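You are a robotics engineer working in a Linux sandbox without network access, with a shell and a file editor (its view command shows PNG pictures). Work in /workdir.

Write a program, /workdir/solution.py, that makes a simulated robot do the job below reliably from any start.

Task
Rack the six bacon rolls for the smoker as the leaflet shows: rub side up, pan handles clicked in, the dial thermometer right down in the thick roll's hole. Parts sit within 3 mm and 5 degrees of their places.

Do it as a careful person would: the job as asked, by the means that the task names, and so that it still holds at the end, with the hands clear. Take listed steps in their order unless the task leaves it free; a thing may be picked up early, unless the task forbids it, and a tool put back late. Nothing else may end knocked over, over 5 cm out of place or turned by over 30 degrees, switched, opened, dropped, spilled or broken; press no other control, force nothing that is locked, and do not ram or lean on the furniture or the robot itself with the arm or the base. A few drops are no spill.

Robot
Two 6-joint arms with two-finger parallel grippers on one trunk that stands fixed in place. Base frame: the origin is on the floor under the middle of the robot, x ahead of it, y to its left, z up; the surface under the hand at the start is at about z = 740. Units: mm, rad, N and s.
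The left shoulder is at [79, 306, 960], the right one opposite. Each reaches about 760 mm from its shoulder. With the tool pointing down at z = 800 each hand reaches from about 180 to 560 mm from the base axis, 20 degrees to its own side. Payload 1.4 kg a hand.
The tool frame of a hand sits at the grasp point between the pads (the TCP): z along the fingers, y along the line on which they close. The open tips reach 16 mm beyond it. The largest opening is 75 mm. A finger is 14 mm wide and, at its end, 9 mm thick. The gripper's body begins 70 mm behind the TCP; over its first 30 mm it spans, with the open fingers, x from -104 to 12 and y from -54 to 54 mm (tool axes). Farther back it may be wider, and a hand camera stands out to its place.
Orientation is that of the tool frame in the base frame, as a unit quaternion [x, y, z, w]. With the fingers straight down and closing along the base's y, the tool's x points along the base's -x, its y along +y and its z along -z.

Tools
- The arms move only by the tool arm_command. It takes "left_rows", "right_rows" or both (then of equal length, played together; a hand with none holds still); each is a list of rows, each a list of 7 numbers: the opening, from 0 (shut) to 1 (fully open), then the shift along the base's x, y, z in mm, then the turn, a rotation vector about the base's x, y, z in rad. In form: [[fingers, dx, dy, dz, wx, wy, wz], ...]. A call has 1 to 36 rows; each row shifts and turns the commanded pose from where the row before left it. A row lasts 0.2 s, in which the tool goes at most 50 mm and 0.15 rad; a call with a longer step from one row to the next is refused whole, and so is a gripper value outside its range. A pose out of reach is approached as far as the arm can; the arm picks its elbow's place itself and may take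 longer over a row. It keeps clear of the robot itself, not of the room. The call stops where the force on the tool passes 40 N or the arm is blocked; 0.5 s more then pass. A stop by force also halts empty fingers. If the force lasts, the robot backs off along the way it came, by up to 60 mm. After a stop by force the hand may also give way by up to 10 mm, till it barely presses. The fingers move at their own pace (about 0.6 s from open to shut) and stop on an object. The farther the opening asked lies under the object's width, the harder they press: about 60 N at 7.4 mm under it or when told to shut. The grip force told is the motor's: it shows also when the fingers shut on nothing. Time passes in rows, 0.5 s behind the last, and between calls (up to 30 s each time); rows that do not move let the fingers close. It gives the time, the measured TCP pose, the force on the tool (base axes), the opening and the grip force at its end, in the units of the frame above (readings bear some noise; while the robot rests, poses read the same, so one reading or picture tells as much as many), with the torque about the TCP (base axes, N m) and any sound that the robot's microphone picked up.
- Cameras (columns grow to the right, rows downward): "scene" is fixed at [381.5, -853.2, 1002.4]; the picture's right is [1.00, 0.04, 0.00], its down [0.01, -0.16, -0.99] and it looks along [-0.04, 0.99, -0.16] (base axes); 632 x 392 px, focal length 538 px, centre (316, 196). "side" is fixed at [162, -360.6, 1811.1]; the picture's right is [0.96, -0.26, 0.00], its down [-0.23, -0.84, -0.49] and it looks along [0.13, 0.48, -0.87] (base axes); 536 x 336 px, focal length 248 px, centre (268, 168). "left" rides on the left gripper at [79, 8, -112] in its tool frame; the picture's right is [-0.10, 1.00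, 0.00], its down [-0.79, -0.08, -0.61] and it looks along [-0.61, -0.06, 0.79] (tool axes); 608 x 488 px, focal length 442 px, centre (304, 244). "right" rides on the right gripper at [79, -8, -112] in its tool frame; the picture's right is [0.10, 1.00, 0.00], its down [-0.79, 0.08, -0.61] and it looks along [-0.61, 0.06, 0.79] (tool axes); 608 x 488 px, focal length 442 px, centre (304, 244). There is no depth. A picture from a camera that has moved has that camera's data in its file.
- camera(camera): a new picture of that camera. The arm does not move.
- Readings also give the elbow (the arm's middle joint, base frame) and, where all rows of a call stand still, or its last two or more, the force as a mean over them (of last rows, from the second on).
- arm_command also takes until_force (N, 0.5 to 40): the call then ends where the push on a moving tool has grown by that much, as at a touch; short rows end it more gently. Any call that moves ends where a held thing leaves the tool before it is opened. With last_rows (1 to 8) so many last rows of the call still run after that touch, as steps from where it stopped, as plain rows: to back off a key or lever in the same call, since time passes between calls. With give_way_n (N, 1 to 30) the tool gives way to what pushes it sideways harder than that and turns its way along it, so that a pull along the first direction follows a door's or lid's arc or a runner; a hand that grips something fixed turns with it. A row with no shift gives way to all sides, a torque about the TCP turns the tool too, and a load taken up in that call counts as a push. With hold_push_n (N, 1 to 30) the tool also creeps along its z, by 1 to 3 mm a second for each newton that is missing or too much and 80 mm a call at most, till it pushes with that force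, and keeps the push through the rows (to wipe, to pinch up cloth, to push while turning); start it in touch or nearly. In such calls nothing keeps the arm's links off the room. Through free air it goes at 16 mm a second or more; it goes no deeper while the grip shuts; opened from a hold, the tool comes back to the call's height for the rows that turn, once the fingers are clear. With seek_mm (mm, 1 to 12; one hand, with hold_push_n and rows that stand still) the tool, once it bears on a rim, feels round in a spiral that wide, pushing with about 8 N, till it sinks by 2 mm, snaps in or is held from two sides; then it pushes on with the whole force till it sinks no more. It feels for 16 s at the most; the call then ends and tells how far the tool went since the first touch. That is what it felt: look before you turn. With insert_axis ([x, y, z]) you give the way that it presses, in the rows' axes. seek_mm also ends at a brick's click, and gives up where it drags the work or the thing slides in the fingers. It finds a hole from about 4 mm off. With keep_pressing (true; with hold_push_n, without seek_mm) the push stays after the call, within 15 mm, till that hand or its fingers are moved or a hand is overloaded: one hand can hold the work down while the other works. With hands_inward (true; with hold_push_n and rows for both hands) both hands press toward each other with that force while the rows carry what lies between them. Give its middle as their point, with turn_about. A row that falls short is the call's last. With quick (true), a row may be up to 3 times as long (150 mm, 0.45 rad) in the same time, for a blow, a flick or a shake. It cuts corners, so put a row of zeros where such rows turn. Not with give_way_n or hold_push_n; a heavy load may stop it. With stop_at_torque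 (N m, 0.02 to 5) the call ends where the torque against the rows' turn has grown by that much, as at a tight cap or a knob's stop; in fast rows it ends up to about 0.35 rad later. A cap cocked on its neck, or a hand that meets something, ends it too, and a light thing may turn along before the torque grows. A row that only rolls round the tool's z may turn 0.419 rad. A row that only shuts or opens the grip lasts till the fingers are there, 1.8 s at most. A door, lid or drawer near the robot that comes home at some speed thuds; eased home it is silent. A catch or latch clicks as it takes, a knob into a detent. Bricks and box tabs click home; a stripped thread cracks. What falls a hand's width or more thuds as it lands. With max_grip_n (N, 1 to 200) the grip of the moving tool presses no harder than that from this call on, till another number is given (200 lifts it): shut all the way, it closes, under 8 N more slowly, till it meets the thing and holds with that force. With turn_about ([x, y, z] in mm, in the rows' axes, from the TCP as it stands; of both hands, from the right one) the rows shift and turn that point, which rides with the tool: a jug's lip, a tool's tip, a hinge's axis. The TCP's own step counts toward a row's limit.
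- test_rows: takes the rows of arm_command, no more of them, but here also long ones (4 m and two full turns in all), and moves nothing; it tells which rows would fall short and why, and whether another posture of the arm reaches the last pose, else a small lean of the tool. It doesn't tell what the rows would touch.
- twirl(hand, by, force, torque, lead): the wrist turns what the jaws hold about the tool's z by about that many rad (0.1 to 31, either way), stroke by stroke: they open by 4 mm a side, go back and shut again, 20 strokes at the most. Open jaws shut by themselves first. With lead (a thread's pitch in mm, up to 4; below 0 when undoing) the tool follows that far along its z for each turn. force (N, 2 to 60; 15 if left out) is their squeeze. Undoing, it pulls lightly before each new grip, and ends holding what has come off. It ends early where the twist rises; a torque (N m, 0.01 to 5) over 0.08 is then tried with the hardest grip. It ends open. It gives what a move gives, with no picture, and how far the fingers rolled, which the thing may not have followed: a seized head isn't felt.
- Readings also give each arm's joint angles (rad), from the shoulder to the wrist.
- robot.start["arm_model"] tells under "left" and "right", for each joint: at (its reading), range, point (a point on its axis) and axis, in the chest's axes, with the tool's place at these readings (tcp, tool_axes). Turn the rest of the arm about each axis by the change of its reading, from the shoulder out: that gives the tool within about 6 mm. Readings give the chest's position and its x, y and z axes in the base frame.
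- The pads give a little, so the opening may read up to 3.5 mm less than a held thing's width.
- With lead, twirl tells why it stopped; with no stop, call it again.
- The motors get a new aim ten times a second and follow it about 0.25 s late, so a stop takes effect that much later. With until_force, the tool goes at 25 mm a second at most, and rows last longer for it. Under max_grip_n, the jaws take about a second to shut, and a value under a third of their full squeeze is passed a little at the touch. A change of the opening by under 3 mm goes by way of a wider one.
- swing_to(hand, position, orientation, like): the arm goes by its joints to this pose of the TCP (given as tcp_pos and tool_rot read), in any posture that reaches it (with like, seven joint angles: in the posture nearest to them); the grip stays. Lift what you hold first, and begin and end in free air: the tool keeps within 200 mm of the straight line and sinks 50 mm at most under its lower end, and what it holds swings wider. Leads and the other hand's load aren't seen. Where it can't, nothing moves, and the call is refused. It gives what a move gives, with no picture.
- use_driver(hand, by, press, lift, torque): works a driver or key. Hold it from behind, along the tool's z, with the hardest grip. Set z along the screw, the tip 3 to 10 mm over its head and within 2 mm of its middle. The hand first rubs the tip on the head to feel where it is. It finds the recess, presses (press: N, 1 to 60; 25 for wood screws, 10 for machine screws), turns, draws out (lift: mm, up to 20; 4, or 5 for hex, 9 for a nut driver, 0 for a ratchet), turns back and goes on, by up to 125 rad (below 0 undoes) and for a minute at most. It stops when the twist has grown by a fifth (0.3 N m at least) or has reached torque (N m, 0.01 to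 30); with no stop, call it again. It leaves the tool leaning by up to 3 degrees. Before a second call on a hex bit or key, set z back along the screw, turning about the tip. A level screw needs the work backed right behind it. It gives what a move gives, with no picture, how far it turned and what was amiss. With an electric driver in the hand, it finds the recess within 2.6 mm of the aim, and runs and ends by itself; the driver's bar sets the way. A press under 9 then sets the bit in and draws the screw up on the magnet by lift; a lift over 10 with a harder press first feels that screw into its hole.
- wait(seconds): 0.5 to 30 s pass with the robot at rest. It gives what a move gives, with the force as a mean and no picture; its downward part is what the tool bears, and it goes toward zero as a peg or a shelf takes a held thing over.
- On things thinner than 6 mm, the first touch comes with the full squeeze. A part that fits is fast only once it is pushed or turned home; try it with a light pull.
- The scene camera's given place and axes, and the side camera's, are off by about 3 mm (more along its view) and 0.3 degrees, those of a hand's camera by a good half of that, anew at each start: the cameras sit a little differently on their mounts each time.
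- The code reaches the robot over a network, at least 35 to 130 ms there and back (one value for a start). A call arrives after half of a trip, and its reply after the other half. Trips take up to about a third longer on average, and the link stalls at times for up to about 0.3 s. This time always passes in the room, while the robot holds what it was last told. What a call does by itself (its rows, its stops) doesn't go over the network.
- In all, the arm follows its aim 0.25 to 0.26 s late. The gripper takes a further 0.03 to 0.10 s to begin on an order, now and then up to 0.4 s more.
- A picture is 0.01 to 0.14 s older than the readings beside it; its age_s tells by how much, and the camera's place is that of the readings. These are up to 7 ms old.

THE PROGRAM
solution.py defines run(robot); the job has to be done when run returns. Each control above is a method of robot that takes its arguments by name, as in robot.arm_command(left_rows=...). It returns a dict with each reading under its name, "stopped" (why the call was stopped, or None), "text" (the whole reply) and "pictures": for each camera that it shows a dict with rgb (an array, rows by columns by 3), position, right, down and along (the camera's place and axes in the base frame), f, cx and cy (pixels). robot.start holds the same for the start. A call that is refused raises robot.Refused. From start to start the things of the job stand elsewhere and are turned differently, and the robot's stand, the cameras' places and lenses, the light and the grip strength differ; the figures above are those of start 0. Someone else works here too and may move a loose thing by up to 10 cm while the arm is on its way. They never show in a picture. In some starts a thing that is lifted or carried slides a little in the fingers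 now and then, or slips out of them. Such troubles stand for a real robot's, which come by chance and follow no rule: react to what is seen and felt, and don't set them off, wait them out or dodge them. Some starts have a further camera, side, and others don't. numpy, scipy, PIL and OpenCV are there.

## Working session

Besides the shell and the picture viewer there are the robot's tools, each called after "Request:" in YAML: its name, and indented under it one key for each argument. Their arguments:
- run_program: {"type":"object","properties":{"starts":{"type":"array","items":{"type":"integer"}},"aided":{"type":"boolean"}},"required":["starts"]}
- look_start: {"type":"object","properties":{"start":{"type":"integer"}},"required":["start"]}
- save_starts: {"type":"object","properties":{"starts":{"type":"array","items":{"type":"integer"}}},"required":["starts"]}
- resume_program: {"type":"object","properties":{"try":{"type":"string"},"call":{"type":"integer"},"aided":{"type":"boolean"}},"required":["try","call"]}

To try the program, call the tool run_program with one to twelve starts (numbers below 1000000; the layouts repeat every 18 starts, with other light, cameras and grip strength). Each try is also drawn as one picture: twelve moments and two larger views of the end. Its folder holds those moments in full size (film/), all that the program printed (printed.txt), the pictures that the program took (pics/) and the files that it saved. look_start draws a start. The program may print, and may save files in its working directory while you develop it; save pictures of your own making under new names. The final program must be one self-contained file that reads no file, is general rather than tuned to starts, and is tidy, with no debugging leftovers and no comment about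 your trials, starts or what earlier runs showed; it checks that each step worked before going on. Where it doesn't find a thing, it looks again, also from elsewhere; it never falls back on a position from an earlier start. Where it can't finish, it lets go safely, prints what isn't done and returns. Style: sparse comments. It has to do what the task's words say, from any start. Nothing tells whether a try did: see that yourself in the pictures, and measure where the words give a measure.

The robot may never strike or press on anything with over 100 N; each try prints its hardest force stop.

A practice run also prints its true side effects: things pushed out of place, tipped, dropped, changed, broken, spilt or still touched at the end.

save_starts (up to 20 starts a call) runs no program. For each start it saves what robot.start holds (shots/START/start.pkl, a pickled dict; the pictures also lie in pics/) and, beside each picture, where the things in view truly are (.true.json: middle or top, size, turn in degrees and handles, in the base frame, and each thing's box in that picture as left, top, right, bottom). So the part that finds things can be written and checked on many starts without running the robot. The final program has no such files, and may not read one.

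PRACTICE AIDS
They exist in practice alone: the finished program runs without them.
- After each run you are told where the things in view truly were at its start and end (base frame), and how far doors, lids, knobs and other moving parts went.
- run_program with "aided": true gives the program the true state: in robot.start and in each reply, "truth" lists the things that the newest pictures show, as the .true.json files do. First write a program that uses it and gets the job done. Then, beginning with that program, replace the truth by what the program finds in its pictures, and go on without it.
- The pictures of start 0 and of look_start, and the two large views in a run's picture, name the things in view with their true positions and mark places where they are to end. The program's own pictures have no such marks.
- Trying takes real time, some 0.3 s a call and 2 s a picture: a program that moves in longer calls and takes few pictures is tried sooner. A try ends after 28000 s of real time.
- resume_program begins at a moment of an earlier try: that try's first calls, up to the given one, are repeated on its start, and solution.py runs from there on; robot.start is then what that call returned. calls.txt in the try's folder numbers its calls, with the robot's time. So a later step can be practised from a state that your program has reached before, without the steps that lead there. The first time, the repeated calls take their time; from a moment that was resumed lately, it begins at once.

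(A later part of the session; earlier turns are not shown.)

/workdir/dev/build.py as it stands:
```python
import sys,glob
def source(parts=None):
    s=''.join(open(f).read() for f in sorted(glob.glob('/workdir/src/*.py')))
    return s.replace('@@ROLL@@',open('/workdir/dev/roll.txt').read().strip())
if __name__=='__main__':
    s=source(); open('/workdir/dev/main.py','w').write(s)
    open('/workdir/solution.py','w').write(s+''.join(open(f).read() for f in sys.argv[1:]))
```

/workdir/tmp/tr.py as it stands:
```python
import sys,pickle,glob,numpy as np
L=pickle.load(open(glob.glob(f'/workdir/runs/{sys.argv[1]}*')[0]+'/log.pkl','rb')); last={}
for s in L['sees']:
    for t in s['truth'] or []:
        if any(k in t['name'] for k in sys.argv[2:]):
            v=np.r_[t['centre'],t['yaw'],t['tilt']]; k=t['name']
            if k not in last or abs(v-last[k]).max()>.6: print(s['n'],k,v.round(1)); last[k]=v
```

```bash
cd /workdir && cat src/b_shapes.py; RAW=1 SC=.7 C=3 python dev/replay.py 032_start105:10,12,16,22,26,72
```

```text
# ---------------------------------------------------------------- the things' shapes
# A row of edges: point, tangent, the two faces' normals, colour step outward, wire radius,
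# whether it shows only as an outline, and whether it belongs to the thing's telltale part.

UP = (0, 0, 1)
BLUE_INSIDE, RED_INSIDE = (0, .7, 0), (0, -.35, -1)
BRIGHT_INSIDE, DARK_INSIDE = (-.7, .7, 0), (.7, 0, 0)


def edge_rows(points, tangent, face=(0, 0, 0), other=None, step=(0, 0, 0), radius=0, outline=0):
    parts = points, tangent, face, face if other is None else other, step
    n = len(points)
    return np.hstack([np.broadcast_to(p, (n, 3)) for p in parts] + [[[radius, outline, 0]] * n])


def telltale(edges):
    return [np.c_[rows[:, :-1], np.ones(len(rows))] for rows in edges]


def line(a, b, n, **kind):
    a, b = np.array(a, float), np.array(b, float)
    return edge_rows(a + np.linspace(0, 1, n + 2)[1:-1, None] * (b - a), unit(b - a), **kind)


def circle(middle, r, n, slopes=(0, 0), **kind):
    """Between two faces whose normals lean outward from straight up by these degrees."""
    axes = rz(np.arange(n) * 2 * np.pi / n)
    face, other = ((axes @ ry(np.radians(slope)))[:, :3, 2] for slope in slopes)
    return edge_rows(middle + r * axes[:, :3, 0], axes[:, :3, 1], face, other, **kind)


def rectangle(middle, x, y, n, top=True, **kind):
    corners = np.add(middle, [(x, -y, 0), (x, y, 0), (-x, y, 0), (-x, -y, 0)])
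    return np.vstack([line(a, b, n, face=np.cross(unit(b - a), UP), other=UP if top else None,
                           **kind) for a, b in zip(corners, np.roll(corners, -1, 0))])


def moved_edges(M, edges):
    directions = edges[:, 3:12].reshape(-1, 3, 3) @ M[:3, :3].T
    return np.c_[apply(M, edges[:, :3]), directions.reshape(-1, 9), edges[:, 12:]]


def border(x, y, z, n):
    return rectangle((0, 0, z), x, y, n)[:, :3]


def plate_marks(colour, x, y, z):
    return [(colour, 1, border(x - 9, y - 9, z, 6)), (colour, -1, border(x + 9, y + 9, z, 6)),
            (colour, 1, grid((-x / 2, 0, x / 2), (-y / 2, 0, y / 2), [z]))]


@dataclass(eq=False)
class Rest:
    """A way to lie in which a shape is searched for."""
    pose: np.ndarray
    sigma: tuple
    marks: list                 # (colour, weight, points)
    period: float = 180         # degrees of yaw after which the marks repeat
    variants: tuple = (np.eye(4),)  # poses of the thing that the marks do not tell apart


@dataclass(eq=False)
class Shape:
    name: str
    count: int
    edges: np.ndarray
    boxes: list
    rests: list
    two_way: bool = False       # the same when turned end for end
    blur: tuple = (.15, .003, .002)  # mm, rad and share of the distance that a match is off
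    good: float = .65           # least quality of a match
    glimpse: float = .2         # least share of it that must be in sight for a match
    solid: bool = True
    skin: np.ndarray = None     # surface points, normals and colours
    plain: np.ndarray = None    # points at which it shows no colour
    grasps: np.ndarray = None   # tool poses in the thing's frame
    widths: np.ndarray = None
    dislike: np.ndarray = 0     # cost of each grasp
    squeeze: float = 200
    depth: float = 12           # how far it goes down into its place
    plugs: bool = False         # it has pins that go into holes
    hull: np.ndarray = field(init=False)

    def __post_init__(self):
        self.boxes = np.array(self.boxes, float)
        self.hull = np.vstack([b[:3] + grid(*[np.linspace(-h, h, int(2 + h / 14))
                                              for h in b[3:6] - b[6] / 4]) for b in self.boxes])
        if self.grasps is not None:
            widths, dislike, _ = np.broadcast_arrays(self.widths, self.dislike, self.grasps[:, 0, 0])
            fit = ~in_fingers(apply(inv(self.grasps), self.edges[:, :3]), widths[:, None] + 7).any(1)
            fit |= not self.plugs
            self.grasps, self.widths, self.dislike = self.grasps[fit], widths[fit], dislike[fit]


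FLAT = (12, 12, .1, .001, .001, .12)
LOOSE = (8, 8, 10, .25, .25, .2)
QUARTERS = rz(degrees(0, 270, 90))
HEADINGS = QUARTERS[::2]
PITCHES = ry(degrees(-52.5, 52.5, 7.5))
SOCKETS = grid((-40, 40), (-139, 139), [29.5])
PAN_FLOOR = 4
GRIP = 72                       # of a handle, over its pins' ends
BLOCK = np.array([135, -90, 80])
HANDLE_BLOCKS = grid([136], (-75, 75), [36])


def pan_shape():
    edges = [rectangle((0, 0, 22.6), 123, 128, 26, step=BLUE_INSIDE, outline=1),
             rectangle((0, 0, .9), 122.4, 126.4, 26, top=False, step=BLUE_INSIDE)]
    edges += [circle(s, 7.5, 12, step=BRIGHT_INSIDE) for s in SOCKETS]
    edges += [circle(s - (0, 0, 1.4), 3, 8, step=DARK_INSIDE) for s in SOCKETS]
    boxes = [(0, 0, 2, 122, 126, 2, 0)] + [(x, y, 15, 7.5, 7.5, 15, 2) for x, y, _ in SOCKETS]
    for s in (-1, 1):
        boxes += [(121.3 * s, 0, 11.3, 1.7, 128, 11.3, 0), (0, 126.3 * s, 11.3, 123, 1.7, 11.3, 0)]
    rest = Rest(shift(z=TABLE), FLAT, plate_marks("blue", 123, 128, 12), 90, QUARTERS[:2])
    return Shape("pan", 1, np.vstack(edges), boxes, [rest], two_way=True, blur=(.15, .001, .001),
                 glimpse=.04)


def rack_board_shape():
    edges = [rectangle((0, 0, 8.7), 165, 140, 14, outline=1)]
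    edges += telltale(rectangle(b, 13, 55, 5) for b in HANDLE_BLOCKS)
    boxes = [(0, 0, 5, 165, 140, 5, 0)] + [(x, y, 23, 13, 55, 13, 0) for x, y, _ in HANDLE_BLOCKS]
    rest = Rest(shift(z=TABLE), FLAT, plate_marks("wood", 165, 140, 9), variants=QUARTERS)
    return Shape("rack board", 1, np.vstack(edges), boxes, [rest], blur=(.5, .003, .002), good=.75)


def meat_board_shape():
    block = [rectangle(BLOCK - (0, 0, 70), 20, 20, 4, top=False, step=DARK_INSIDE)]
    for x, y in grid((-1, 1), (-1, 1)):
        corner = BLOCK + (20 * x, 20 * y, 0)
        block.append(line(corner - (0, 0, 70), corner, 5, face=(x, 0, 0), other=(0, y, 0),
                          outline=1))
    edges = [rectangle((0, 0, 9.5), 165, 122.5, 14, step=BRIGHT_INSIDE, outline=1), *telltale(block)]
    boxes = [(0, 0, 5, 165, 122.5, 5, 0), (*BLOCK[:2], 45, 20, 20, 35, 0)]
    rest = Rest(shift(z=TABLE), FLAT, plate_marks("white", 165, 122.5, 9), variants=HEADINGS)
    return Shape("meat board", 1, np.vstack(edges), boxes, [rest], blur=(.5, .003, .002), good=.75,
                 glimpse=.12)


def rack_shape():
    wires, boxes = [], []
    for s in (-1, 1):
        wires += [((55 * s, -119.2, 2), (55 * s, 119.2, 2), 18),
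                  ((-55, 119.2 * s, 2), (55, 119.2 * s, 2), 8),
                  ((-27, 39 * s, 25), (27, 39 * s, 25), 5)]
        boxes += [(55 * s, 0, 2, 2, 121, 2, 2), (0, 119.2 * s, 2, 57, 2, 2, 2),
                  (0, 39 * s, 24, 29, 3, 3, 2), (27 * s, 0, 11.8, 2, 100, 2, 2),
                  (0, 117 * s, 14, 29, 3, 13, 2)]
        for y in (-78, 0, 78):
            wires.append(((27 * s, y - 16.3, 11.8), (27 * s, y + 16.3, 11.8), 4))
            wires += [((27 * s, y + 16.3 * u, 11.8), (27 * s, y + 39 * u, 25), 3) for u in (-1, 1)]
    edges = np.vstack([line(*w, radius=2) for w in wires])
    marks = [("steel", 1, edges[:, :3]),
             ("steel", -1, grid((-42, 0, 42), np.linspace(-100, 100, 8), [6]))]
    leaning = [ry(a) @ DOWN @ shift(z=-8.5 - 5 * abs(np.sin(a))) for a in degrees(-40, 40, 5)]
    grasps = chain(shift(z=11.8) @ rz(np.pi / 2), HEADINGS, leaning)
    rests = [Rest(shift(z=TABLE + z), sigma, marks, variants=pose(p=grid([0], (0, -78, 78), [0])))
             for z, sigma in ((10, (6, 6, .5, .004, .004, .08)), (8, LOOSE), (25, LOOSE))]
    return Shape("rack", 2, edges, boxes, rests, two_way=True, blur=(.2, .003, .003), good=.68,
                 glimpse=.1, solid=False, grasps=grasps, widths=58, depth=19)


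def handle_shape():
    edges = [line((-28, 0, 0), (28, 0, 0), 16, radius=8.9, step=RED_INSIDE)]
    boxes = [(0, 0, 0, 29, 9, 9, 8)]
    ends = np.vstack([circle((0, 0, z), r, 18, slopes, step=RED_INSIDE, outline=1)
                      for z, r, slopes in ((0, 7.4, (0, 45)), (-1.5, 8.9, (45, 90)))])
    bend = apply(shift(34, 0, -6) @ ry(degrees(0, 90, 30)), [(0, 0, 6)])[:, 0]
    leg = [moved_edges(shift(29) @ ry(np.pi / 2), ends), circle((40, 0, -48), 5.9, 12),
           line((40, 0, -48), bend[-1], 9, radius=3), line((40, 0, -70), (40, 0, -51), 4, radius=3)]
    leg += [line(a, b, 1, radius=3) for a, b in zip(bend, bend[1:])]
    for M in HEADINGS:
        edges += telltale(moved_edges(M, rows) for rows in leg)
        boxes.append((40 * M[0, 0], 0, 37 - GRIP, 3, 3, 37, 3))
    marks = [("red", 1, grid(np.linspace(-26, 26, 6), (-4, 4), [0])),
             ("red", -.5, border(38, 17, 0, 4))]
    tilts = rx(np.radians([90, -90, 55, -55, 125, -125]))
    rests = [Rest(shift(z=TABLE + 12 + GRIP), (8, 8, 3, .05, .02, .2), marks),
             Rest(shift(z=TABLE + 18), (6, 6, 8, .15, .1, .15), marks, variants=tilts),
             Rest(shift(z=TABLE + 50), (8, 8, 14, .2, .25, .15), marks, variants=tilts)]
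    grasps = chain(rx(degrees(-120, 120, 10)), HEADINGS, PITCHES, DOWN @ shift(z=-6),
                   [np.eye(4), shift(z=-4)])
    dislike = 4 * ramp(abs(grasps[:, 0, 2]), .05, .4) + (norm(grasps[:, :3, 3]) - 6) / 2
    return Shape("handle", 2, np.vstack(edges), boxes, rests, two_way=True, blur=(.25, .008, .005),
                 good=.58, grasps=grasps, widths=18.5, dislike=dislike, depth=21.5, plugs=True)


def thermometer_shape():
    dial = [circle((0, 0, 0), 21.5, 14), circle((0, 0, -.7), 23.3, 32, (0, 90), outline=1),
            circle((0, 0, -10.7), 23.3, 32, (90, 135), outline=1),
            circle((0, 0, -13.6), 20.2, 32, (135, 180)),
            line((0, 0, -1), (0, 0, -10), 2, radius=23.3)]
    edges = [*telltale(dial), line((0, 0, -19), (0, 0, -76), 16, radius=2)]
    boxes = [(0, 0, -6.5, x, y, 6.5, 2) for x, y in ((23.3, 8), (8, 23.3), (17.5, 17.5))]
    boxes.append((0, 0, -46, 2, 2, 35, 2))
    face = [("white", 1, circle((0, 0, 0), 15, 12)[:, :3]),
            ("white", -1, circle((0, 0, 0), 29, 12)[:, :3])]
    steel = [("grey", 1, circle((0, 0, 0), 8, 12)[:, :3]),
             ("grey", -1, circle((0, 0, 0), 31, 12)[:, :3])]
    lying, leaning = (chain(rz(degrees(0, 330, 30)), ry(np.array(tilts)), shift(z=10))
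                      for tilts in ([1.45], [.7, 1.3, 1.9]))
    rests = [Rest(shift(z=TABLE + 102), (6, 6, 4, .03, .03, .01), face, 0),
             Rest(shift(z=TABLE + 26), (7, 7, 6, .12, .12, .18), steel, 0,
                  [DOWN @ shift(z=21), *lying]),
             Rest(shift(z=TABLE + 60), (8, 8, 14, .2, .2, .18), steel, 0, leaning)]
    spins, upright = rz(degrees(0, 345, 15)), ry(degrees(-120, 120, 10))
    sideways = ry(np.r_[degrees(70, 120, 5), -degrees(70, 120, 5)])
    by_rim = np.vstack([chain(shift(z=-6), spins, upright, DOWN @ shift(z=-8)),
                        chain(shift(z=-1), spins, sideways, DOWN @ shift(z=-11))])
    by_faces = chain(shift(z=-7), spins, rx(np.radians([90, -90])), shift(z=-26))
    by_stem = chain(shift(z=-50), spins, ry(degrees(50, 310, 13)), DOWN @ shift(z=-7))
    counts = [len(by_rim), len(by_faces), len(by_stem)]
    dislike = np.r_[8 * ramp(by_rim[:, 2, 0], -.4, .1) + norm(by_rim[:, :3, 3] - (0, 0, -6)) - 8,
                    np.repeat([8, 16], counts[1:])]
    plain = np.vstack([circle((0, 0, -6), r, 12)[:, :3] for r in (8, 17)] + [edges[-1][:, :3]])
    return Shape("thermometer", 1, np.vstack(edges), boxes, rests, blur=(.2, .008, .004), good=.6,
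                 plain=plain, grasps=np.vstack([by_rim, by_faces, by_stem]),
                 widths=np.repeat([47, 14, 4], counts), dislike=dislike, squeeze=30, depth=32.5,
                 plugs=True)


# The slim roll on a capsule-shaped grid, from its open end on and from its top round:
# distance from the capsule's spine, orange and red. Each character is a level from "0" up.
ROLL_TABLE = """
@@ROLL@@
"""


def roll_shape(name, count, scale, edges):
    rows = np.array([[[ord(c) - ord("0") for c in part] for part in row.split()]
                     for row in ROLL_TABLE.replace("~", "\\").strip().splitlines()])
    n, _, m = rows.shape
    arc = ((np.arange(n) + .5) / n - .5) * (60 + 20 * np.pi)
    spine = np.clip(arc, -30, 30)
    way = chain(rx(-np.arange(m) * 2 * np.pi / m), ry((arc - spine) / 20))[:, :3, 2]
    points = way.reshape(m, n, 3).swapaxes(0, 1) * (10 + .3 * rows[:, 0, :, None])
    points[..., 0] += spine[:, None]
    points *= scale
    normals = unit(np.cross(np.gradient(points, axis=0),
                            np.roll(points, -1, 1) - np.roll(points, 1, 1)))
    skin = np.dstack([points, normals, 1.6 * rows[:, 1], .7 * rows[:, 2] - 12]).reshape(-1, 8)
    half = np.multiply((51, 21.3, 18), scale)
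    marks = [("meat", 1, grid(np.linspace(-42, 40, 7), (-11, 0, 11), [6]) * scale),
             ("meat", -.5, border(half[0] + 12, half[1] + 10, 0, 5))]
    streaks = [("streaks", *mark[1:]) for mark in marks]
    end = [("streaks", 1, circle((0, 0, 40), 12, 8)[:, :3]),
           ("streaks", 1, grid([0], [0], (-30, -15, 0, 15)))]
    grasps = chain(rx(degrees(-180, 172.5, 7.5)), HEADINGS, PITCHES, DOWN @ shift(z=-11))
    widths = 2 * np.hypot(half[1] * grasps[:, 1, 1], half[2] * grasps[:, 2, 1])
    upright, tipped = (chain(rx(np.radians(tilts)), HEADINGS)
                       for tilts in ([0, 40, -40], [80, -80, 125, -125, 180]))
    low, high = (6, 6, 7, .25, .12, .15), (8, 8, 12, .25, .25, .15)
    rests = [Rest(shift(z=TABLE + half[2] + 9), low, marks, variants=upright),
             Rest(shift(z=TABLE + half[1] + 6), low, streaks, variants=tipped),
             Rest(shift(z=TABLE + half[2] + 36), high, streaks, variants=[*upright, *tipped]),
             Rest(shift(z=TABLE + half[0] + 7), (8, 8, 8, .05, .05, .3), end, 0,
                  chain(rz(degrees(0, 315, 45)), ry(np.radians([90, -90]))))]
    return Shape(name, count, edges, [(0, 0, 0, *half, .6 * half[2])], rests,
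                 blur=(.3, .01, .008), good=.62, skin=skin, grasps=grasps, widths=widths,
                 dislike=(grasps[:, 2, 1] / .4) ** 2, squeeze=22)


HOLE_TOP = 21
PAN, RACK_BOARD, MEAT_BOARD = pan_shape(), rack_board_shape(), meat_board_shape()
BOARDS = RACK_BOARD, MEAT_BOARD
RACK, HANDLE, THERMOMETER = rack_shape(), handle_shape(), thermometer_shape()
SLIM = roll_shape("slim roll", 5, (1.007, 1.007, 1.007), np.zeros((0, 18)))
THICK = roll_shape("thick roll", 1, (1.063, 1.281, 1.281),
                   circle((0, 0, HOLE_TOP), 3.6, 12, step=DARK_INSIDE))
ROLLS = SLIM, THICK


def kin(shape):
    return ROLLS if shape in ROLLS else (shape,)
```

View /workdir/tmp/m.png

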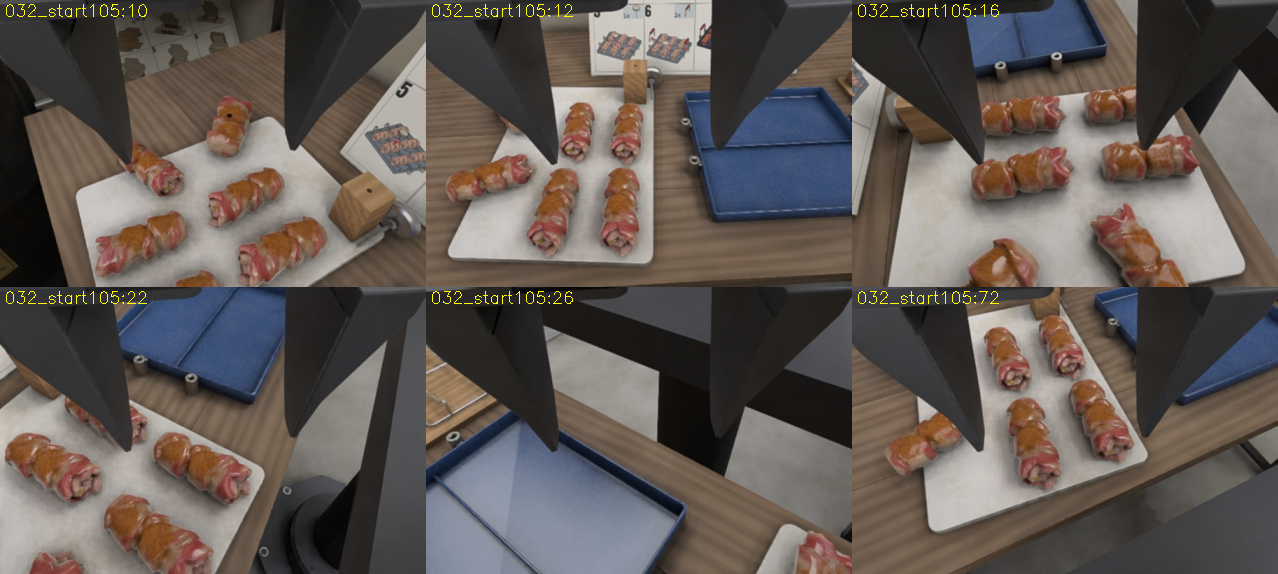

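```bash
cd /workdir && cat src/f_hands.py
```

```text
# ---------------------------------------------------------------- moving and looking

class Mishap(Exception):
    """A step went wrong and is to be tried anew."""


PARKED = {hand: shift(260, 430 * s, 1000) @ rz(.6 * s) @ DOWN for hand, s in SIDE.items()}


def camera_pose(data):
    u, _, v = np.linalg.svd(np.c_[data["right"], data["down"], data["along"]])
    return pose(u @ v, data["position"])


class Hands:
    def __init__(self, robot):
        self.robot, self.world = robot, World()
        self.fingers = {hand: 1.0 for hand in SIDE}
        self.parked, self.sounds, self.last_goal = set(), [], None
        self.take(robot.start)
        # Where each tool would read if its joints did not stick.
        self.aim = {hand: self.reading(hand) for hand in SIDE}
        self.ordered = {hand: np.zeros(3) for hand in SIDE}     # the sum of all rows' shifts
        self.mount = {hand: inv(self.reading(hand)) @ camera_pose(robot.start["pictures"][hand])
                      for hand in SIDE}

    def take(self, reply):
        self.reply = reply
        self.sounds += re.findall("snap|pop", str(reply.get("heard")))
        for hand in SIDE:
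            self.world.moved(hand, backward(hand, self.reading(hand)))

    def reading(self, hand):
        return pose(Rotation.from_quat(self.reply[hand + "_tool_rot"]).as_matrix(),
                    self.reply[hand + "_tcp_pos"])

    def width(self, hand):
        return self.reply[hand + "_gripper_width"]

    def command(self, hand, steps, **options):
        """Plays rows of shifts and turns. Gives why they stopped, if they did."""
        self.parked.discard(hand)
        for first in range(0, len(steps), 36):
            rows = [[self.fingers[hand], *map(float, step)] for step in steps[first:first + 36]]
            try:
                self.take(self.robot.arm_command(**{hand + "_rows": rows}, **options))
            except self.robot.Refused as refusal:
                self.aim[hand] = self.reading(hand)
                raise Mishap(str(refusal)) from None
            self.ordered[hand] += np.sum(rows, 0)[1:4]
            stopped, thing = self.reply["stopped"], self.world.held(hand)
            if stopped:
                self.aim[hand] = self.reading(hand)
            if thing and ("left the tool" in str(stopped) or self.width(hand) < thing.width / 2):
                self.world.hand_over(thing, None)
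                self.aim[hand], thing.lost = self.reading(hand), True
                raise Mishap(f"the {thing.shape.name} slipped out")
            if stopped:
                return stopped
        return None

    def follow(self, hand, path, pace, touching=False, **options):
        """Goes through poses as the arm reads them, gently at both ends."""
        path = np.concatenate([self.aim[hand][None], path])
        far, angle = gap(path[:-1], path[1:])
        length = np.r_[0, np.cumsum(np.maximum(far / pace, angle / min(.11, pace / 250)) + 1e-6)]
        count = int(length[-1] + 1 + (length[-1] > 2))
        weights = np.minimum(1, np.minimum(np.arange(count), np.arange(count)[::-1]) / 2 + .5)
        marks = np.r_[0, np.cumsum(weights)] / weights.sum() * length[-1]
        i = np.searchsorted(length, marks).clip(1, len(path) - 1)
        part = (marks - length[i - 1]) / (length[i] - length[i - 1])
        poses = path[i - 1] @ twist(untwist(inv(path[i - 1]) @ path[i]) * part[:, None])
        turns = poses[1:, :3, :3] @ poses[:-1, :3, :3].swapaxes(1, 2)
        steps = np.c_[np.diff(poses[:, :3, 3], axis=0), Rotation.from_matrix(turns).as_rotvec()]
        self.aim[hand] = path[-1]
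        stopped = self.command(hand, np.vstack([steps, np.zeros(6)]), **options)
        if not touching:
            short = untwist(inv(self.reading(hand)) @ self.aim[hand])
            self.aim[hand] = self.reading(hand) @ twist(short * min(.5, 1 / (norm(short) + .01)))
        return stopped

    def move(self, hand, tool, pace=12, **options):
        """Goes straight to a true pose of the tool."""
        q = self.world.joints_for(hand, tool)
        if joint_room(q) < -.06:
            raise Mishap("out of reach")
        return self.follow(hand, forward(hand, q)[None], pace, **options)

    def settle(self, hand, tool, tolerance, points=np.zeros((1, 3))):
        """Repeats a move till these points of the tool are there, but pushes on no hindrance."""
        lags = []
        while True:
            now = self.world.tool(hand)
            miss = norm((apply(now, points) - apply(tool, points)) * (1, 1, min(tolerance / 2, 1)))
            if miss.max() < tolerance and gap(now, tool)[1] < .02 or len(lags) == 7:
                break
            if lags and norm(lags[-1] - lags[0]) > 5:
                self.command(hand, [(*lags[0] - lags[-1], 0, 0, 0)])
                break
            if self.move(hand, tool, 8) or norm(np.array(self.reply[hand + "_ft_force"])) > 16:
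                raise Mishap("the hand met something")
            lags.append(self.ordered[hand] - self.reading(hand)[:3, 3])
        if miss.max() > tolerance + 3:
            raise Mishap("the hand does not get there")

    def set_fingers(self, hand, opening, **options):
        self.fingers[hand] = float(np.clip(opening / FULL_OPENING, 0, 1))
        self.command(hand, np.zeros((1, 6)), **options)

    def body(self, hand):
        """Points on the gripper and on what it holds, in the tool frame."""
        points, thing = hand_points(hand, self.width(hand)), self.world.held(hand)
        if thing:
            points = np.vstack([points, apply(self.world.in_tool(thing), thing.shape.hull)])
        return points

    def travel(self, hand, tool):
        """Goes over everything in the way to a true pose, with the other arm out of the way."""
        world = self.world
        for other in SIDE.keys() - self.parked - {hand}:
            self.park(other)
        self.swing(hand, world.joints_for(hand, tool))

    def swing(self, hand, end):
        world, body, best = self.world, self.body(hand), None
        for rise in (0, 30, 60, 100, 150, 200):
            q = joint_path(world.joints[hand], end, rise)
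            tools = world.tool(hand, q)
            clear = world.clearance(apply(tools, body))
            gone = norm(tools[:, None, :3, 3] - tools[[0, -1], :3, 3])
            spare = (clear - np.minimum((clear[[0, -1]] - 1 + gone / 6).min(1), 24)).min()
            if best is None or spare > best[0]:
                best = spare, q
            if spare >= 0:
                break
        if self.follow(hand, forward(hand, best[1][1:]), 26 if world.held(hand) else 38):
            raise Mishap("the arm met something")

    def park(self, hand):
        self.swing(hand, backward(hand, PARKED[hand]))
        self.parked.add(hand)

    def see(self, hand, *wanted, thorough=False):
        """Takes a picture, follows up the known things, and searches it for the wanted shapes."""
        data = self.robot.camera(camera=hand)["pictures"][hand]
        self.world.moved(hand, backward(hand, camera_pose(data) @ inv(self.mount[hand])))
        picture = Picture(data, hand, self.width(hand))
        seen = self.world.track(picture) if self.world.sure_of(hand) else {}
        for shapes in wanted:
            self.world.discover(picture, shapes, seen, thorough)
        return seen

    def look(self, hands, target, points, weights, distances, before):
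        """Goes where a camera sees the most of the weighted points, from a new side if it can."""
        world, best = self.world, None
        for hand in hands:
            lens = Lens(self.robot.start["pictures"][hand], hand, self.width(hand))
            tools = vantages(hand, target, distances)
            q = world.joints_for(hand, tools)
            ok = (joint_room(q) > .05) & allowed(hand, q)
            if ok.any():
                body = apply(tools[ok], self.body(hand))
                ok[ok] = (world.clearance(body) > 29) & (body[..., 2].min(1) > TABLE + 125)
            if not ok.any():
                continue
            tools, q = tools[ok], q[ok]
            X = apply(inv(tools @ CAMERA[hand]), points)
            rays = unit((tools @ CAMERA[hand])[:, None, :3, 3] - points)
            passing = points + rays * ((TRUNK[0, 2] + TRUNK[0, 5] - points[:, 2]) / rays[..., 2])[..., None]
            shown = (lens.shows(X, 12) * (box_distance(passing, TRUNK[:1]) > 1)
                     * ramp(-X[..., 2], -750, -400) * ramp(rays[..., 2], .35, .8))
            score = shown @ weights / weights.sum() * (1 - .04 * norm(q - world.joints[hand]))
            score *= (300 / norm(X).mean(1)) ** .3
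            for old in before:
                far, angle = gap(old, tools)
                score *= 1 - .8 * np.exp(-(far / 150) ** 2 - (angle / .7) ** 2)
            k = score.argmax()
            if best is None or score[k] > best[0]:
                best = score[k], hand, tools[k], shown[k]
        if best is None:
            return None, np.zeros(len(points))
        _, hand, tool, shown = best
        self.travel(hand, tool)
        before.append(tool)
        return hand, shown

    def look_at(self, thing, before, *wanted, hands=None):
        M = self.world.where(thing)
        points = apply(M, thing.shape.hull)
        size = np.ptp(thing.shape.hull, axis=0).max()
        for hand in hands or sorted(SIDE, key=lambda h: (h in self.parked, -SIDE[h] * M[1, 3])):
            if self.look([hand], points.mean(0), points, np.ones(len(points)),
                         np.array([160, 210, 260]) + .6 * size, before)[0]:
                return self.see(hand, *wanted, thorough=True).get(thing)
        return None

    def search(self, near, *wanted):
        """Looks over the table from a spot outward till all things of these shapes are known."""
        def missing():
            return [s for shapes in wanted for s in shapes
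                    if sum(not t.lost for t in self.world.all(s)) < s.count]

        world, before = self.world, []
        cells = grid(np.arange(world.edge + 45, 730, 30), np.arange(-660, 680, 30), [TABLE + 25])
        weights = prior = .02 + 1 / (1 + (norm(cells[:, :2] - near[:2]) / 170) ** 4)
        thorough = False
        for _ in range(36):
            if thing := next((t for t in world.things if t.doubts), None):
                thing.doubts += 1
                self.look_at(thing, before, kin(thing.shape))
                if thing.lost or thing.doubts > 3 or not thing.doubts and world.floats(thing):
                    thing.lost, thing.doubts = True, 0
                continue
            if not (lacking := missing()):
                return
            crowd = np.exp(-(norm(cells[:, None] - cells) / 110) ** 2) @ weights
            target = cells[crowd.argmax()]
            hands = [h for h in SIDE if SIDE[h] * target[1] > -150 and world.sure_of(h)]
            hand, shown = self.look(hands or list(SIDE), target, cells, weights, (330, 420), before)
            weights = weights * (1 - np.maximum(.85 * shown ** .5, .5 * (norm(cells - target) < 100)))
            count = sum(not t.lost for t in world.things)
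            if hand:
                self.see(hand, *[s for s in wanted if set(s) & set(lacking)], thorough=thorough)
            if not thorough and count >= sum(not t.lost for t in world.things):
                weights, thorough = prior, True
        world.things = [t for t in world.things if not (t.lost and t.shape in BOARDS)]
        if needed := [s.name for s in missing() if s not in BOARDS]:
            raise Stuck("not found: " + ", ".join(needed))
```

```bash
cd /workdir && cat src/e_plan.py; grep -n "^def \|^class \|^[A-Z_]* = " src/a_base.py
```

```text
# ---------------------------------------------------------------- planning

STEP_COST = 12
RUN_UP = 70                     # mm that the hand comes in and goes off along its fingers


@dataclass(eq=False)
class Place:
    anchor: Thing
    offset: np.ndarray
    final: bool = False
    cost: float = 0
    deeper: float = 0           # than the thing's usual depth

    def pose(self, height=0):
        return self.anchor.pose @ shift(z=height) @ self.offset

    def feet(self, shape):
        heights = shape.hull @ self.offset[2, :3]
        return shape.hull[heights < heights.min() + 3]


def free_places(world, thing, board, stances=np.eye(4), drop=0, cost=0):
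    """Places at the roomiest spots on a board."""
    shape = thing.shape
    points = shape.hull if shape.skin is None else shape.skin[::7, :3]
    spots = grid(np.arange(-105, 106, 15), np.arange(-60, 61, 15), [12])
    reach = np.ptp(shape.hull, axis=0).max() / 2
    rings = np.vstack([circle((0, 0, 30), r, 16)[:, :3] for r in np.arange(10, reach + 30, 15)])
    around = apply(board.pose, (spots[:, None] + rings).reshape(-1, 1, 3))
    room = world.clearance(around, thing).reshape(len(spots), -1).mean(1) - norm(spots) / 300
    offsets = []
    for _ in range(3):
        spot = spots[room.argmax()]
        room[norm(spots - spot) < 70] = -np.inf
        for M in chain(rz(degrees(0, 315, 45)), stances):
            offsets.append(shift(*spot[:2], 10 + drop - (points @ M[2, :3]).min()) @ M)
    clear = world.clearance(apply(board.pose @ shift(z=12) @ offsets, points), thing)
    return [Place(board, M, cost=cost) for M, c in zip(offsets, clear) if c > 8]


def lift(shape):
    return 80 if shape is THERMOMETER else shape.depth + 18


def open_for(width, room):
    return np.minimum(width + room, FULL_OPENING)


def grasp_costs(world, thing, hand, at, grasps, widths, leeway):
    """How awkward each grasp is, with the thing at each pose; inf where it cannot be done."""
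    tools = (at[:, None] @ grasps).reshape(-1, 4, 4)
    openings = np.tile(open_for(widths, 8), len(at))
    shut = hand_points(hand, 0)
    slide, outer = hand_points(hand, 1) - shut, ConvexHull(shut).vertices
    shut, slide = np.vstack([shut, shut[outer] - (0, 0, RUN_UP)]), np.vstack([slide, slide[outer]])
    down, lean = -tools[:, 2, 2], abs(tools[:, 2, 1])
    fair = down > -.1 if thing.shape.plugs else (down > .3 - .1 * leeway) & (lean < .72 + .1 * leeway)
    lowest = (tools[:, 2, :3] @ shut[outer].T).min(1) + tools[:, 2, 3]
    i = np.flatnonzero(fair & (lowest > TABLE - 4))
    free, costs = np.ones(len(i)), np.full(len(tools), np.inf)
    for up, back in ((lift(thing.shape), 0), (0, RUN_UP), (0, 0)):
        q = world.joints_for(hand, shift(z=up) @ tools[i] @ shift(z=-back))
        free = np.minimum(free, joint_room(q))
        ok = free > -.05 * min(leeway, 1)
        ok[ok] = allowed(hand, q[ok])
        i, free = i[ok], free[ok]
    for part in np.array_split(np.arange(len(i)), 1 + len(i) // 2000):
        k = i[part]
        clear = world.clearance(apply(tools[k], shut + slide * openings[k, None, None]), thing)
        costs[k] = (np.where(clear > .5 - 3.5 * leeway, 0, np.inf) + 3 * np.maximum(-clear, 0)
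                    + (np.arccos(down[k].clip(-1, 1)) / .5) ** 2 + (lean[k] / .2) ** 2
                    + 5 * ramp(-free[part], -.25, 0) ** 2 + 4 * ramp(-clear, -8, 0) ** 2)
    for sore in world.sore[hand]:
        far = norm(tools[i, :3, 3] - sore[:3, 3])
        turned_by = norm((tools[i] - sore)[:, :3, :3].reshape(-1, 9))
        costs[i] += 6 * np.exp(-(far / 30) ** 2 - (turned_by / .45) ** 2)
    return costs.reshape(len(at), len(grasps))


class Plan:
    """The cheapest way to bring a thing to a goal, setting it down at stops if need be."""

    def __init__(self, world, thing, goals, stops=(), leeway=0):
        self.world, self.thing, self.places, self.leeway = world, thing, [*goals, *stops], leeway
        self.at = np.reshape([p.pose() for p in self.places], (-1, 4, 4))
        self.to_go = np.array([p.cost for p in goals] + [np.inf] * len(stops))
        if stops:
            costs = self.costs(self.at)
            for _ in range(3):
                onward = (costs + self.to_go[:, None]).min(0)
                self.to_go = np.minimum(self.to_go, STEP_COST + (costs + onward).min(1))

    def costs(self, at, which=slice(None)):
        """For each pose, the costs of the left hand's grasps and then of the right hand's."""
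        shape = self.thing.shape
        return np.hstack([shape.dislike[which] / 2
                          + grasp_costs(self.world, self.thing, hand, at, shape.grasps[which],
                                        shape.widths[which], self.leeway) for hand in SIDE])

    def pick(self):
        """Cost, hand, grasp and width for taking the thing where it lies."""
        shape = self.thing.shape
        here = self.costs(self.thing.pose[None]).reshape(2, -1)
        which, useful = np.flatnonzero(here.min(0) < np.inf), self.to_go < np.inf
        if not len(which):
            return np.inf, None
        onward = self.costs(self.at[useful], which) + self.to_go[useful, None]
        costs = here[:, which].ravel() + onward.min(0, initial=np.inf)
        hand, k = divmod(costs.argmin(), len(which))
        return costs.min(), list(SIDE)[hand], shape.grasps[which[k]], shape.widths[which[k]]

    def put(self):
        """Cost and place for setting the thing down as it sits in the hand."""
        grasp = inv(self.world.in_tool(self.thing))[None]
        costs = grasp_costs(self.world, self.thing, self.thing.holder, self.at, grasp,
                            np.array([self.thing.width + 2]), self.leeway + 1)[:, 0] + self.to_go
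        return min(zip(costs, self.places), key=lambda pair: pair[0], default=(np.inf, None))


def joint_path(start, end, rise):
    """From one posture to another, with the wrist raised on the way."""
    t = np.linspace(0, 1, 61)[:, None]
    edge = .22 * (rise > 0)
    along = ramp(t, edge / 2, 1 - edge / 2)
    q = start + (end - start) * along
    reach = 20 + 264 * np.sin(q[:, 1:2]) + 252 * np.sin(q[:, 1:2] + q[:, 2:3] - .24)
    bump = np.sin(np.pi / 2 * ramp(np.minimum(t, 1 - t), 0, .22))
    q = q + bump * rise / np.maximum(reach, 200) * np.array([0, -1, 0, 1, 0, 0])
    return np.clip(q, np.minimum(JOINT_LOW, np.minimum(start, end)), JOINT_HIGH)


def vantages(hand, target, distances):
    """Tool poses from which the hand's camera sees the target clear of the fingers."""
    tools = chain(rz(degrees(-180, 160, 20)), ry(-degrees(0, 40, 10)), DOWN)
    cameras = tools @ CAMERA[hand]
    ray = cameras[:, :3, :3] @ unit(np.array([0, -.24, 1]))
    return np.vstack([pose(p=target - d * ray - cameras[:, :3, 3]) @ tools for d in distances])
18:TABLE = 740.0
19:SIDE = {"left": 1, "right": -1}
20:FULL_OPENING = 75.0
23:class Stuck(Exception):
29:def pose(R=np.eye(3), p=(0, 0, 0)):
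36:def shift(x=0, y=0, z=0):
40:def turn(axis, angle):
48:def rx(angle):
52:def ry(angle):
56:def rz(angle):
60:def degrees(first, last, step):
64:def inv(M):
69:def apply(M, points):
73:def chain(*stacks):
81:def twist(v):
86:def untwist(M):
90:def adjoint(M):
95:def gap(A, B):
101:def norm(v):
105:def unit(v):
109:def ramp(x, low, high):
113:def grid(*axes):
117:def box_distance(points, boxes):
123:def spread(*sigmas):
129:DOWN = ry(np.pi)
130:JOINT_LOW = np.array([-2.58, -1.536, 0.58, -1.536, -1.536, -2.059])
131:JOINT_HIGH = np.array([2.58, 2.059, 3.054, 1.536, 1.536, 2.059])
132:WRIST_TO_TCP = (43.8, 0, 166.4)
133:TRUNK = np.array([(0, 0, TABLE, 148, 414, 108, 0)]
135:CAMERA = {hand: pose(p=(79, 7.7 * s, -112.4)) @ rz(s * 0.0974) @ ry(-0.6585) @ rz(np.pi / 2)
139:def shoulder(hand):
143:def forward(hand, q):
150:def backward(hand, M):
167:def finger_back(z):
171:def finger(opening, side, tip):
179:def in_fingers(points, opening):
186:def hand_points(hand, opening):
194:def joint_room(q):
198:def allowed(hand, q):
```

```bash
cd /workdir && grep -n -B14 -A26 "MISHAP" runs/032_start104/notes.txt | cut -c1-260; python tmp/tr.py 032_start104 "white meat board" | cut -c1-200 | head; echo ======; grep -n -B8 -A8 "MISHAP out of" runs/032_start101/notes.txt | cut -c1-260
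```

```text
181- #261 l 0.6s pan 0.77/0.2, slim0 0.74/0.3, slim1 0.88/0.6, slim3 0.84/0.6, thick 0.87/1.0 (0.9,0.3,0.7;1,-1)
182- #264 l 0.5s pan 0.92/0.5, slim0 0.82/0.6, slim1 0.89/0.9, slim3 0.89/0.8, thick 0.92/0.9, rack0 0.87/0.2, rack1 0.89/0.2
183-  => off [-0.1 -0.3  0.2  0.3 -0.2 -0.2]
184-INSPECT thick roll
185- #266 l 0.8s pan 0.87/0.6, slim0 0.92/0.8, slim1 0.87/0.9, slim2 0.93/0.6, slim3 0.91/0.7, thick 0.91/1.0, meatB 0.99/0.3, slim4 0.89/0.9, rack0 0.97/0.4, rack1 0.94/0.3
186- #269 r 0.9s pan 0.92/0.6, slim0 0.86/0.9, slim1 0.90/0.9, slim2 0.85/1.0, slim3 0.84/0.9, thick 0.88/1.0, meatB 0.98/0.5, slim4 0.90/0.9, ther 0.66/0.7** (101.5,-105.8,-13.9;0,50), rack0 0.96/0.3, rack1 0.97/0.3, handle1 0.96/0.2
187-WORK_ON thermometer
188-PICK ther left w=14 at [693.4 136.1 809.3] z=[0.65, -0.65, -0.39] y=[0.31, 0.7, -0.64]
189- #272 l 0.2s 
190-LOCATE ther
191- #274 l 0.3s ther 0.67/1.0** (101.7,-105.8,-14.0;0,50)
192- #276 l 0.3s 
193- #278 l 0.3s 
194- #281 l 0.3s 
195:MISHAP missed the thermometer
196-BACK_OFF 
197-WORK_ON thermometer
198-LOCATE ther
199- #286 l 0.4s pan 0.96/0.2, slim0 0.89/0.5, slim2 0.89/0.7, meatB 0.94/0.5 (2.6,-3.0,0.2;-1,0), slim4 0.87/0.3, rack0 0.95/0.2, ther 0.91/0.7
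200-PICK ther left w=47 at [601.4 274.8 838.1] z=[0.49, 0.0, -0.87] y=[0.0, 1.0, 0.0]
201- #288 l 0.2s meatB 0.99/0.2 (2.6,-2.9,0.2;-1,0), ther 0.93/0.7
202- #290 l 0.2s ther 0.94/0.7
203- #292 l 0.2s ther 0.94/0.7
204- #295 l 0.2s ther 0.75/1.0 (0.6,0.6,-1.4;0,1)
205-PUT ther w=45.3 final=True at [407.5  44.3 851. ] z=[0.43, 0.25, -0.86] intool [-3.2 -0.2  2.3]
206- #297 l 0.5s pan 0.89/0.3, slim0 0.89/0.7, slim2 0.79/0.6, slim3 0.85/0.5, meatB 0.98/0.5 (2.2,-2.6,0.2;-1,0), slim4 0.90/0.9, ther 0.89/1.0 (0.8,0.3,-0.3;0,-0), rack0 0.87/0.3
207-LOCATE thick
208- #299 l 0.6s pan 0.88/0.7, slim0 0.92/0.5, slim1 0.91/0.8, slim3 0.90/1.0, thick 0.91/0.5, meatB 0.96/0.3 (2.1,-2.6,0.2;-1,0), ther 0.91/1.0 (0.9,0.8,0.6;0,-0), rack0 0.96/0.2, rack1 0.93/0.5, handle1 0.89/0.3, rackB 0.95/0.2
209- #301 l 0.7s pan 0.89/0.3, slim0 0.89/0.7, slim2 0.81/0.6, slim3 0.86/0.5, thick 0.90/0.2, meatB 0.95/0.4 (2.0,-2.5,0.2;-1,0), slim4 0.90/0.9, ther 0.86/1.0 (-0.0,0.0,0.1;0,0), rack0 0.87/0.3
210-     m#302 [ 0.1 -0.4 37.8 -0.2  0.2 -0.1] F [0.1, -0.2, 1.4]
211-     m#303 [ 0.3 -0.2 36.7 -0.1  0.2  0.1] F [-0.2, -0.3, 0.1]
212- #304 l 0.7s pan 0.87/0.3, slim0 0.85/0.6, slim2 0.76/0.3, slim3 0.83/0.7, thick 0.91/0.4, meatB 0.97/0.3 (2.0,-2.5,0.2;-1,0), slim4 0.87/0.8, ther 0.90/1.0 (0.2,0.3,0.4;0,-0), rack0 0.91/0.3
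213-     m#305 [ 0.2 -0.  25.3  0.3  0.2 -0.1] F [0.5, -0.8, 0.3]
214-     m#306 [ 1.6  0.  -0.8  0.3 -0.6 -0. ] F [0.3, -0.1, 6.9]
215- #309 l 0.6s pan 0.93/0.3, slim0 0.82/0.5, slim1 0.92/0.3, slim2 0.77/0.5, slim3 0.84/0.8, thick 0.88/0.5, meatB 0.97/0.2 (1.9,-2.4,0.2;-1,0), slim4 0.87/0.8, ther 0.89/0.8 (1.5,0.1,0.3;0,-2), rack0 0.91/0.2
216-  => off [ 3.7 -0.5  0.1  0.4  1.5  0. ]
217-INSPECT thermometer
218- #311 l 0.7s pan 0.91/0.6, slim0 0.91/0.8, slim1 0.89/0.9, slim2 0.93/0.6, slim3 0.91/0.9, thick 0.90/0.8, meatB 0.98/0.3 (1.8,-2.3,0.2;-1,0), slim4 0.90/0.9, ther 0.84/0.8, rack0 0.95/0.3, rack1 0.96/0.2
219- #314 r 0.6s pan 0.91/0.6, slim0 0.86/0.9, slim1 0.88/0.9, slim2 0.88/1.0, slim3 0.85/0.8, thick 0.86/0.9, meatB 0.97/0.5 (1.6,-2.1,0.2;-1,0), slim4 0.90/0.9, ther 0.90/0.8, rack0 0.95/0.3, rack1 0.98/0.2, handle1 0.94/0.2
220-WORK_ON left handle
221-PICK handle0 right w=18 at [ 613.5 -335.7  824.8] z=[0.31, -0.49, -0.81] y=[0.94, 0.03, 0.34]
4 white meat board [470. 359. 780. -92.   0.]
286 white meat board [467. 363. 780. -91.   0.]
======
43-WORK_ON near rack
44-PICK rack1 right w=58 at [ 419.7 -295.6  749.9] z=[0.01, -0.26, -0.97] y=[1.0, 0.03, -0.0]
45- #70 r 0.1s rack1 0.94/0.6
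46- #72 r 0.1s rack1 0.91/0.6
47- #74 r 0.1s rack1 0.89/0.6
48- #78 r 0.3s rack1 0.81/0.5** (0.7,-1.4,-0.4;0,0)
49-PUT rack1 w=56.8 final=True at [458.1  35.1 744.1] z=[-0.01, 0.26, -0.96] intool [ 3.8 -0.4 21. ]
50- #80 r 0.7s slim4 0.70/0.8**, rack0 0.88/0.3, rack1 0.89/0.5** (0.5,-0.2,0.6;1,-0)
51:MISHAP out of reach
52-  => off [-0.   0.3 47.2  0.3  4.8 -0.3]
53-BACK_OFF 
54:MISHAP out of reach
55-WORK_ON near rack
56-PUT rack1 w=56.6 final=False at [ 410.  -251.4  749.5] z=[0.25, -0.12, -0.96] intool [ 4.6 -1.4 23.4]
57- #82 r 0.1s rack1 0.84/0.5 (0.6,-0.3,-1.3;1,0)
58-LOCATE rackB
59- #84 r 0.5s handle0 0.59/0.4, rack1 0.76/0.5** (0.5,0.0,-1.0;1,-0), rackB 0.86/0.5**, handle1 0.77/0.9 (0.7,0.0,-1.4;0,0)
60- #86 r 0.1s rack1 0.85/0.5 (-0.2,-1.7,-0.3;0,0)
61-     m#87 [-1.  -0.8 23.  -0.1  0.  -0.4] F [0.5, -0.7, -1.0]
62-     m#88 [ 0.3  0.2 23.2  0.1 -0.   0.2] F [-0.7, 1.0, -1.3]
```

```bash
cd /workdir && grep -n "ther " runs/032_start104/notes.txt | sed -E 's/^([0-9]+: #[0-9]+ . ).*(ther[^,]*(\([^)]*\))?).*/\1 \2/' | head -20; head -12 runs/032_start104/notes.txt | cut -c1-330; SC=.8 C=2 python dev/replay.py 032_start104:269,274
```

```text
13: #28 l  ther 0.77/1.0** (46.7
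16: #34 l  ther 0.69/1.0** (53.0
20: #44 l  ther 0.70/1.0** (96.9
21: #46 l  ther 0.63/1.0** (99.8
22: #48 l  ther 0.63/1.0** (100.1
71: #114 r  ther 0.69/0.8** (100.7
89: #138 l  ther 0.68/0.3 (100.7
108: #159 l  ther 0.71/0.3 (101.3
119: #178 l  ther 0.76/0.3 (101.3
168: #243 r  ther 0.67/0.8** (101.7
186: #269 r  ther 0.66/0.7** (101.5
188:PICK ther left w=14 at [693.4 136.1 809.3] z=[0.65, -0.65, -0.39] y=[0.31, 0.7, -0.64]
191: #274 l  ther 0.67/1.0** (101.7
199: #286 l  ther 0.91/0.7
200:PICK ther left w=47 at [601.4 274.8 838.1] z=[0.49, 0.0, -0.87] y=[0.0, 1.0, 0.0]
201: #288 l  ther 0.93/0.7
202: #290 l  ther 0.94/0.7
203: #292 l  ther 0.94/0.7
204: #295 l  ther 0.75/1.0 (0.6
205:PUT ther w=45.3 final=True at [407.5  44.3 851. ] z=[0.43, 0.25, -0.86] intool [-3.2 -0.2  2.3]
 #4 l 0.5s pan 0.92/0.6*
 #6 l 0.1s pan 0.95/0.6
 #8 l 0.1s pan 0.94/0.6
 #10 l 4.8s pan 0.92/0.2, slim0 0.91/1.0* (2.5,1.6,-3.0;0,1), slim1 0.90/1.0*, slim2 0.90/1.0* (1.9,1.7,-2.1;0,1), slim3 0.81/1.0* (-0.8,-0.9,1.7;2,2), thick 0.86/1.0** (-5.1,-4.1,7.0;0,-1)
 #12 l 1.0s pan 0.91/0.2, slim0 0.91/0.9, slim2 0.92/0.8, thick 0.88/1.0, meatB 0.96/0.4*
 #14 l 1.2s pan 0.91/0.6, slim0 0.90/1.0, slim1 0.92/1.0, slim2 0.92/0.2, slim3 0.90/0.6 (-0.6,-0.3,0.8;2,1), thick 0.79/0.3 (-1.4,0.7,1.4;0,-1), meatB 1.00/0.5, slim4 0.92/1.0*
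 #16 l 0.3s thick 0.84/0.9 (-1.4,0.8,1.5;0,-1), meatB 1.00/0.2
 #18 l 9.3s slim0 0.85/0.4, slim1 0.69/0.4, slim2 0.87/1.0, slim3 0.83/0.8, meatB 0.99/0.3, slim4 0.68/1.0**
 #20 l 10.5s pan 0.91/0.6, slim0 0.86/1.0, meatB 0.96/0.4, slim4 0.70/0.9**
 #22 l 8.4s pan 0.85/0.3, slim0 0.88/0.8, slim1 0.88/0.9, slim2 0.87/0.9, slim3 0.84/0.3 (-0.6,-0.3,1.3;1,1), thick 0.91/1.0 (-0.7,1.4,0.5;0,-1), meatB 1.00/0.3, slim4 0.87/0.5
 #24 l 9.3s pan 0.82/0.2, slim1 0.90/1.0, slim2 0.89/0.3, slim3 0.79/1.0, thick 0.87/0.3 (-0.6,1.5,0.4;0,-1), meatB 1.00/0.2, slim4 0.88/1.0
 #26 l 7.5s pan 0.99/0.1, slim0 0.87/1.0, slim2 0.86/0.8, thick 0.77/0.3 (-0.6,1.5,0.3;0,-1), meatB 0.98/0.3
```

View /workdir/tmp/m.png

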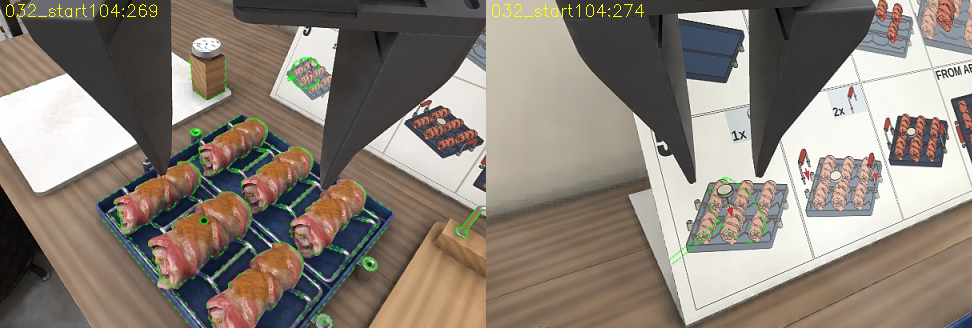

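```bash
cd /workdir && SC=.55 C=4 python dev/replay.py 032_start104:10,12,14,16,18,20,22,24,26,28,30,32,34,44,46,48; cat tmp/t35.py; cat tmp/t34.py
```

```text
"""proof of true and false matches"""
import sys,glob; sys.path.insert(0,'/workdir/dev')
from replay import *
from multiprocessing import Pool
cv2.setNumThreads(1)
def one(r):
    L=load(r); out=[]; tpan=None
    for s in L['sees']:
        tp=[t for t in s['truth'] or [] if t['name']==NAMES['pan']]
        if tp: tpan=shift(*tp[0]['centre'][:2],TABLE)@rz(np.radians(tp[0]['yaw']+90))
        if not s['wanted'] or tpan is None: continue
        w=restore(s['post']); h=s['hand']; p=None
        if not w.all(PAN): continue
        G=tpan@inv(w.all(PAN)[0].pose)
        if G[0,0]<0: G=tpan@rz(np.pi)@inv(w.all(PAN)[0].pose)
        for name,g,m in s['matches']:
            sh=SH[name]
            if not m or sh not in (THERMOMETER,HANDLE,*BOARDS) or m[1]<sh.good+.04 or m[2]<(.42 if sh in BOARDS else .6): continue
            W=w.camera(h)@m[0]; C=G@W@shift(z=MID[name]); tr=[u for u in s['truth'] if u['name']==NAMES[name]]
            u=min(tr,key=lambda u:norm(u['centre']-C[:3,3]),default=None); ok=bool(u and norm(u['centre']-C[:3,3])<25 and abs(np.degrees(np.arccos(C[2,2].clip(-1,1)))-u['tilt'])<15)
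            p=p or pic(s); v=View(p,sh,m[0],w.blockers(h,[t for t in w.all(sh) if w.overlap(t,W) or sh.count==1]),9)
            if not v.empty: q=v.equations(1)[2]; out.append((name,ok,round(v.proof,2),round(q,2),r,s['n'],u and u['tilt'],round(norm(u['centre']-C[:3,3])) if u else 999,m[0]))
    return out
rs=[d.split('/')[-1] for a in sys.argv[1:] for d in sorted(glob.glob(f'/workdir/runs/{a}*'))]
with Pool(2) as p: R=sum(p.map(one,rs),[])
for name in sorted({r[0] for r in R}):
    for ok in (True,False):
        v=[r for r in R if r[:2]==(name,ok)]
        if v: print(name,ok,len(v),np.percentile([r[2] for r in v],[0,5,10,25,50,75,90,100]).round(2), '' if ok else [r[2:6] for r in sorted(v,key=lambda r:-r[2])[:6]])
v=[r for r in R if r[:2]==('thermometer',True) and r[6]>30]; print('lying',[r[2] for r in v])
v=[r for r in R if r[:2]==('handle',True) and r[6]>30]; print('lying',[r[2] for r in v])

v=[r for r in R if r[:2]==('thermometer',False)]
import collections; g=collections.defaultdict(list)
for r in v: g[r[4],r[5],round(r[7],-1)].append(r[2:4])
for k in g: print(k,len(g[k]),max(g[k]))

pickle.dump(R,open('tmp/proof.pkl','wb'))
"""things that are wrong or unknown at the end of the survey"""
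import sys,glob,re; sys.path.insert(0,'/workdir/dev')
from replay import *
for d in sorted(sum([glob.glob(f'/workdir/runs/{a}*') for a in sys.argv[1:]],[])):
    try: L=load(d.split('/')[-1])
    except Exception: continue
    txt=open(d+'/notes.txt').read().split('WORK_ON')[0]; n=int(re.findall(r'\n #(\d+)',txt)[-1]); T={}
    for s in L['sees']:
        if s['n']<=n:
            for t in s['truth'] or []: T[t['name'],round(t['centre'][0]/25),round(t['centre'][1]/25)]=t
    w=restore(byn(L,n)['post']); tp=next(t for t in T.values() if t['name']==NAMES['pan']); G=shift(*tp['centre'][:2],TABLE)@rz(np.radians(tp['yaw']+90))@inv(w.all(PAN)[0].pose); out=[]
    for t in w.things:
        W=G@t.pose@shift(z=MID.get(t.shape.name,0)); e=min([norm(u['centre']-W[:3,3]) for u in T.values() if u['name']==NAMES[t.shape.name]],default=-1)
        if not 0<=e<7 or t.lost: out.append(f'{t.shape.name} {e:.0f} lost={t.lost}')
    print(d.split('/')[-1],n,len(w.things),out)
```

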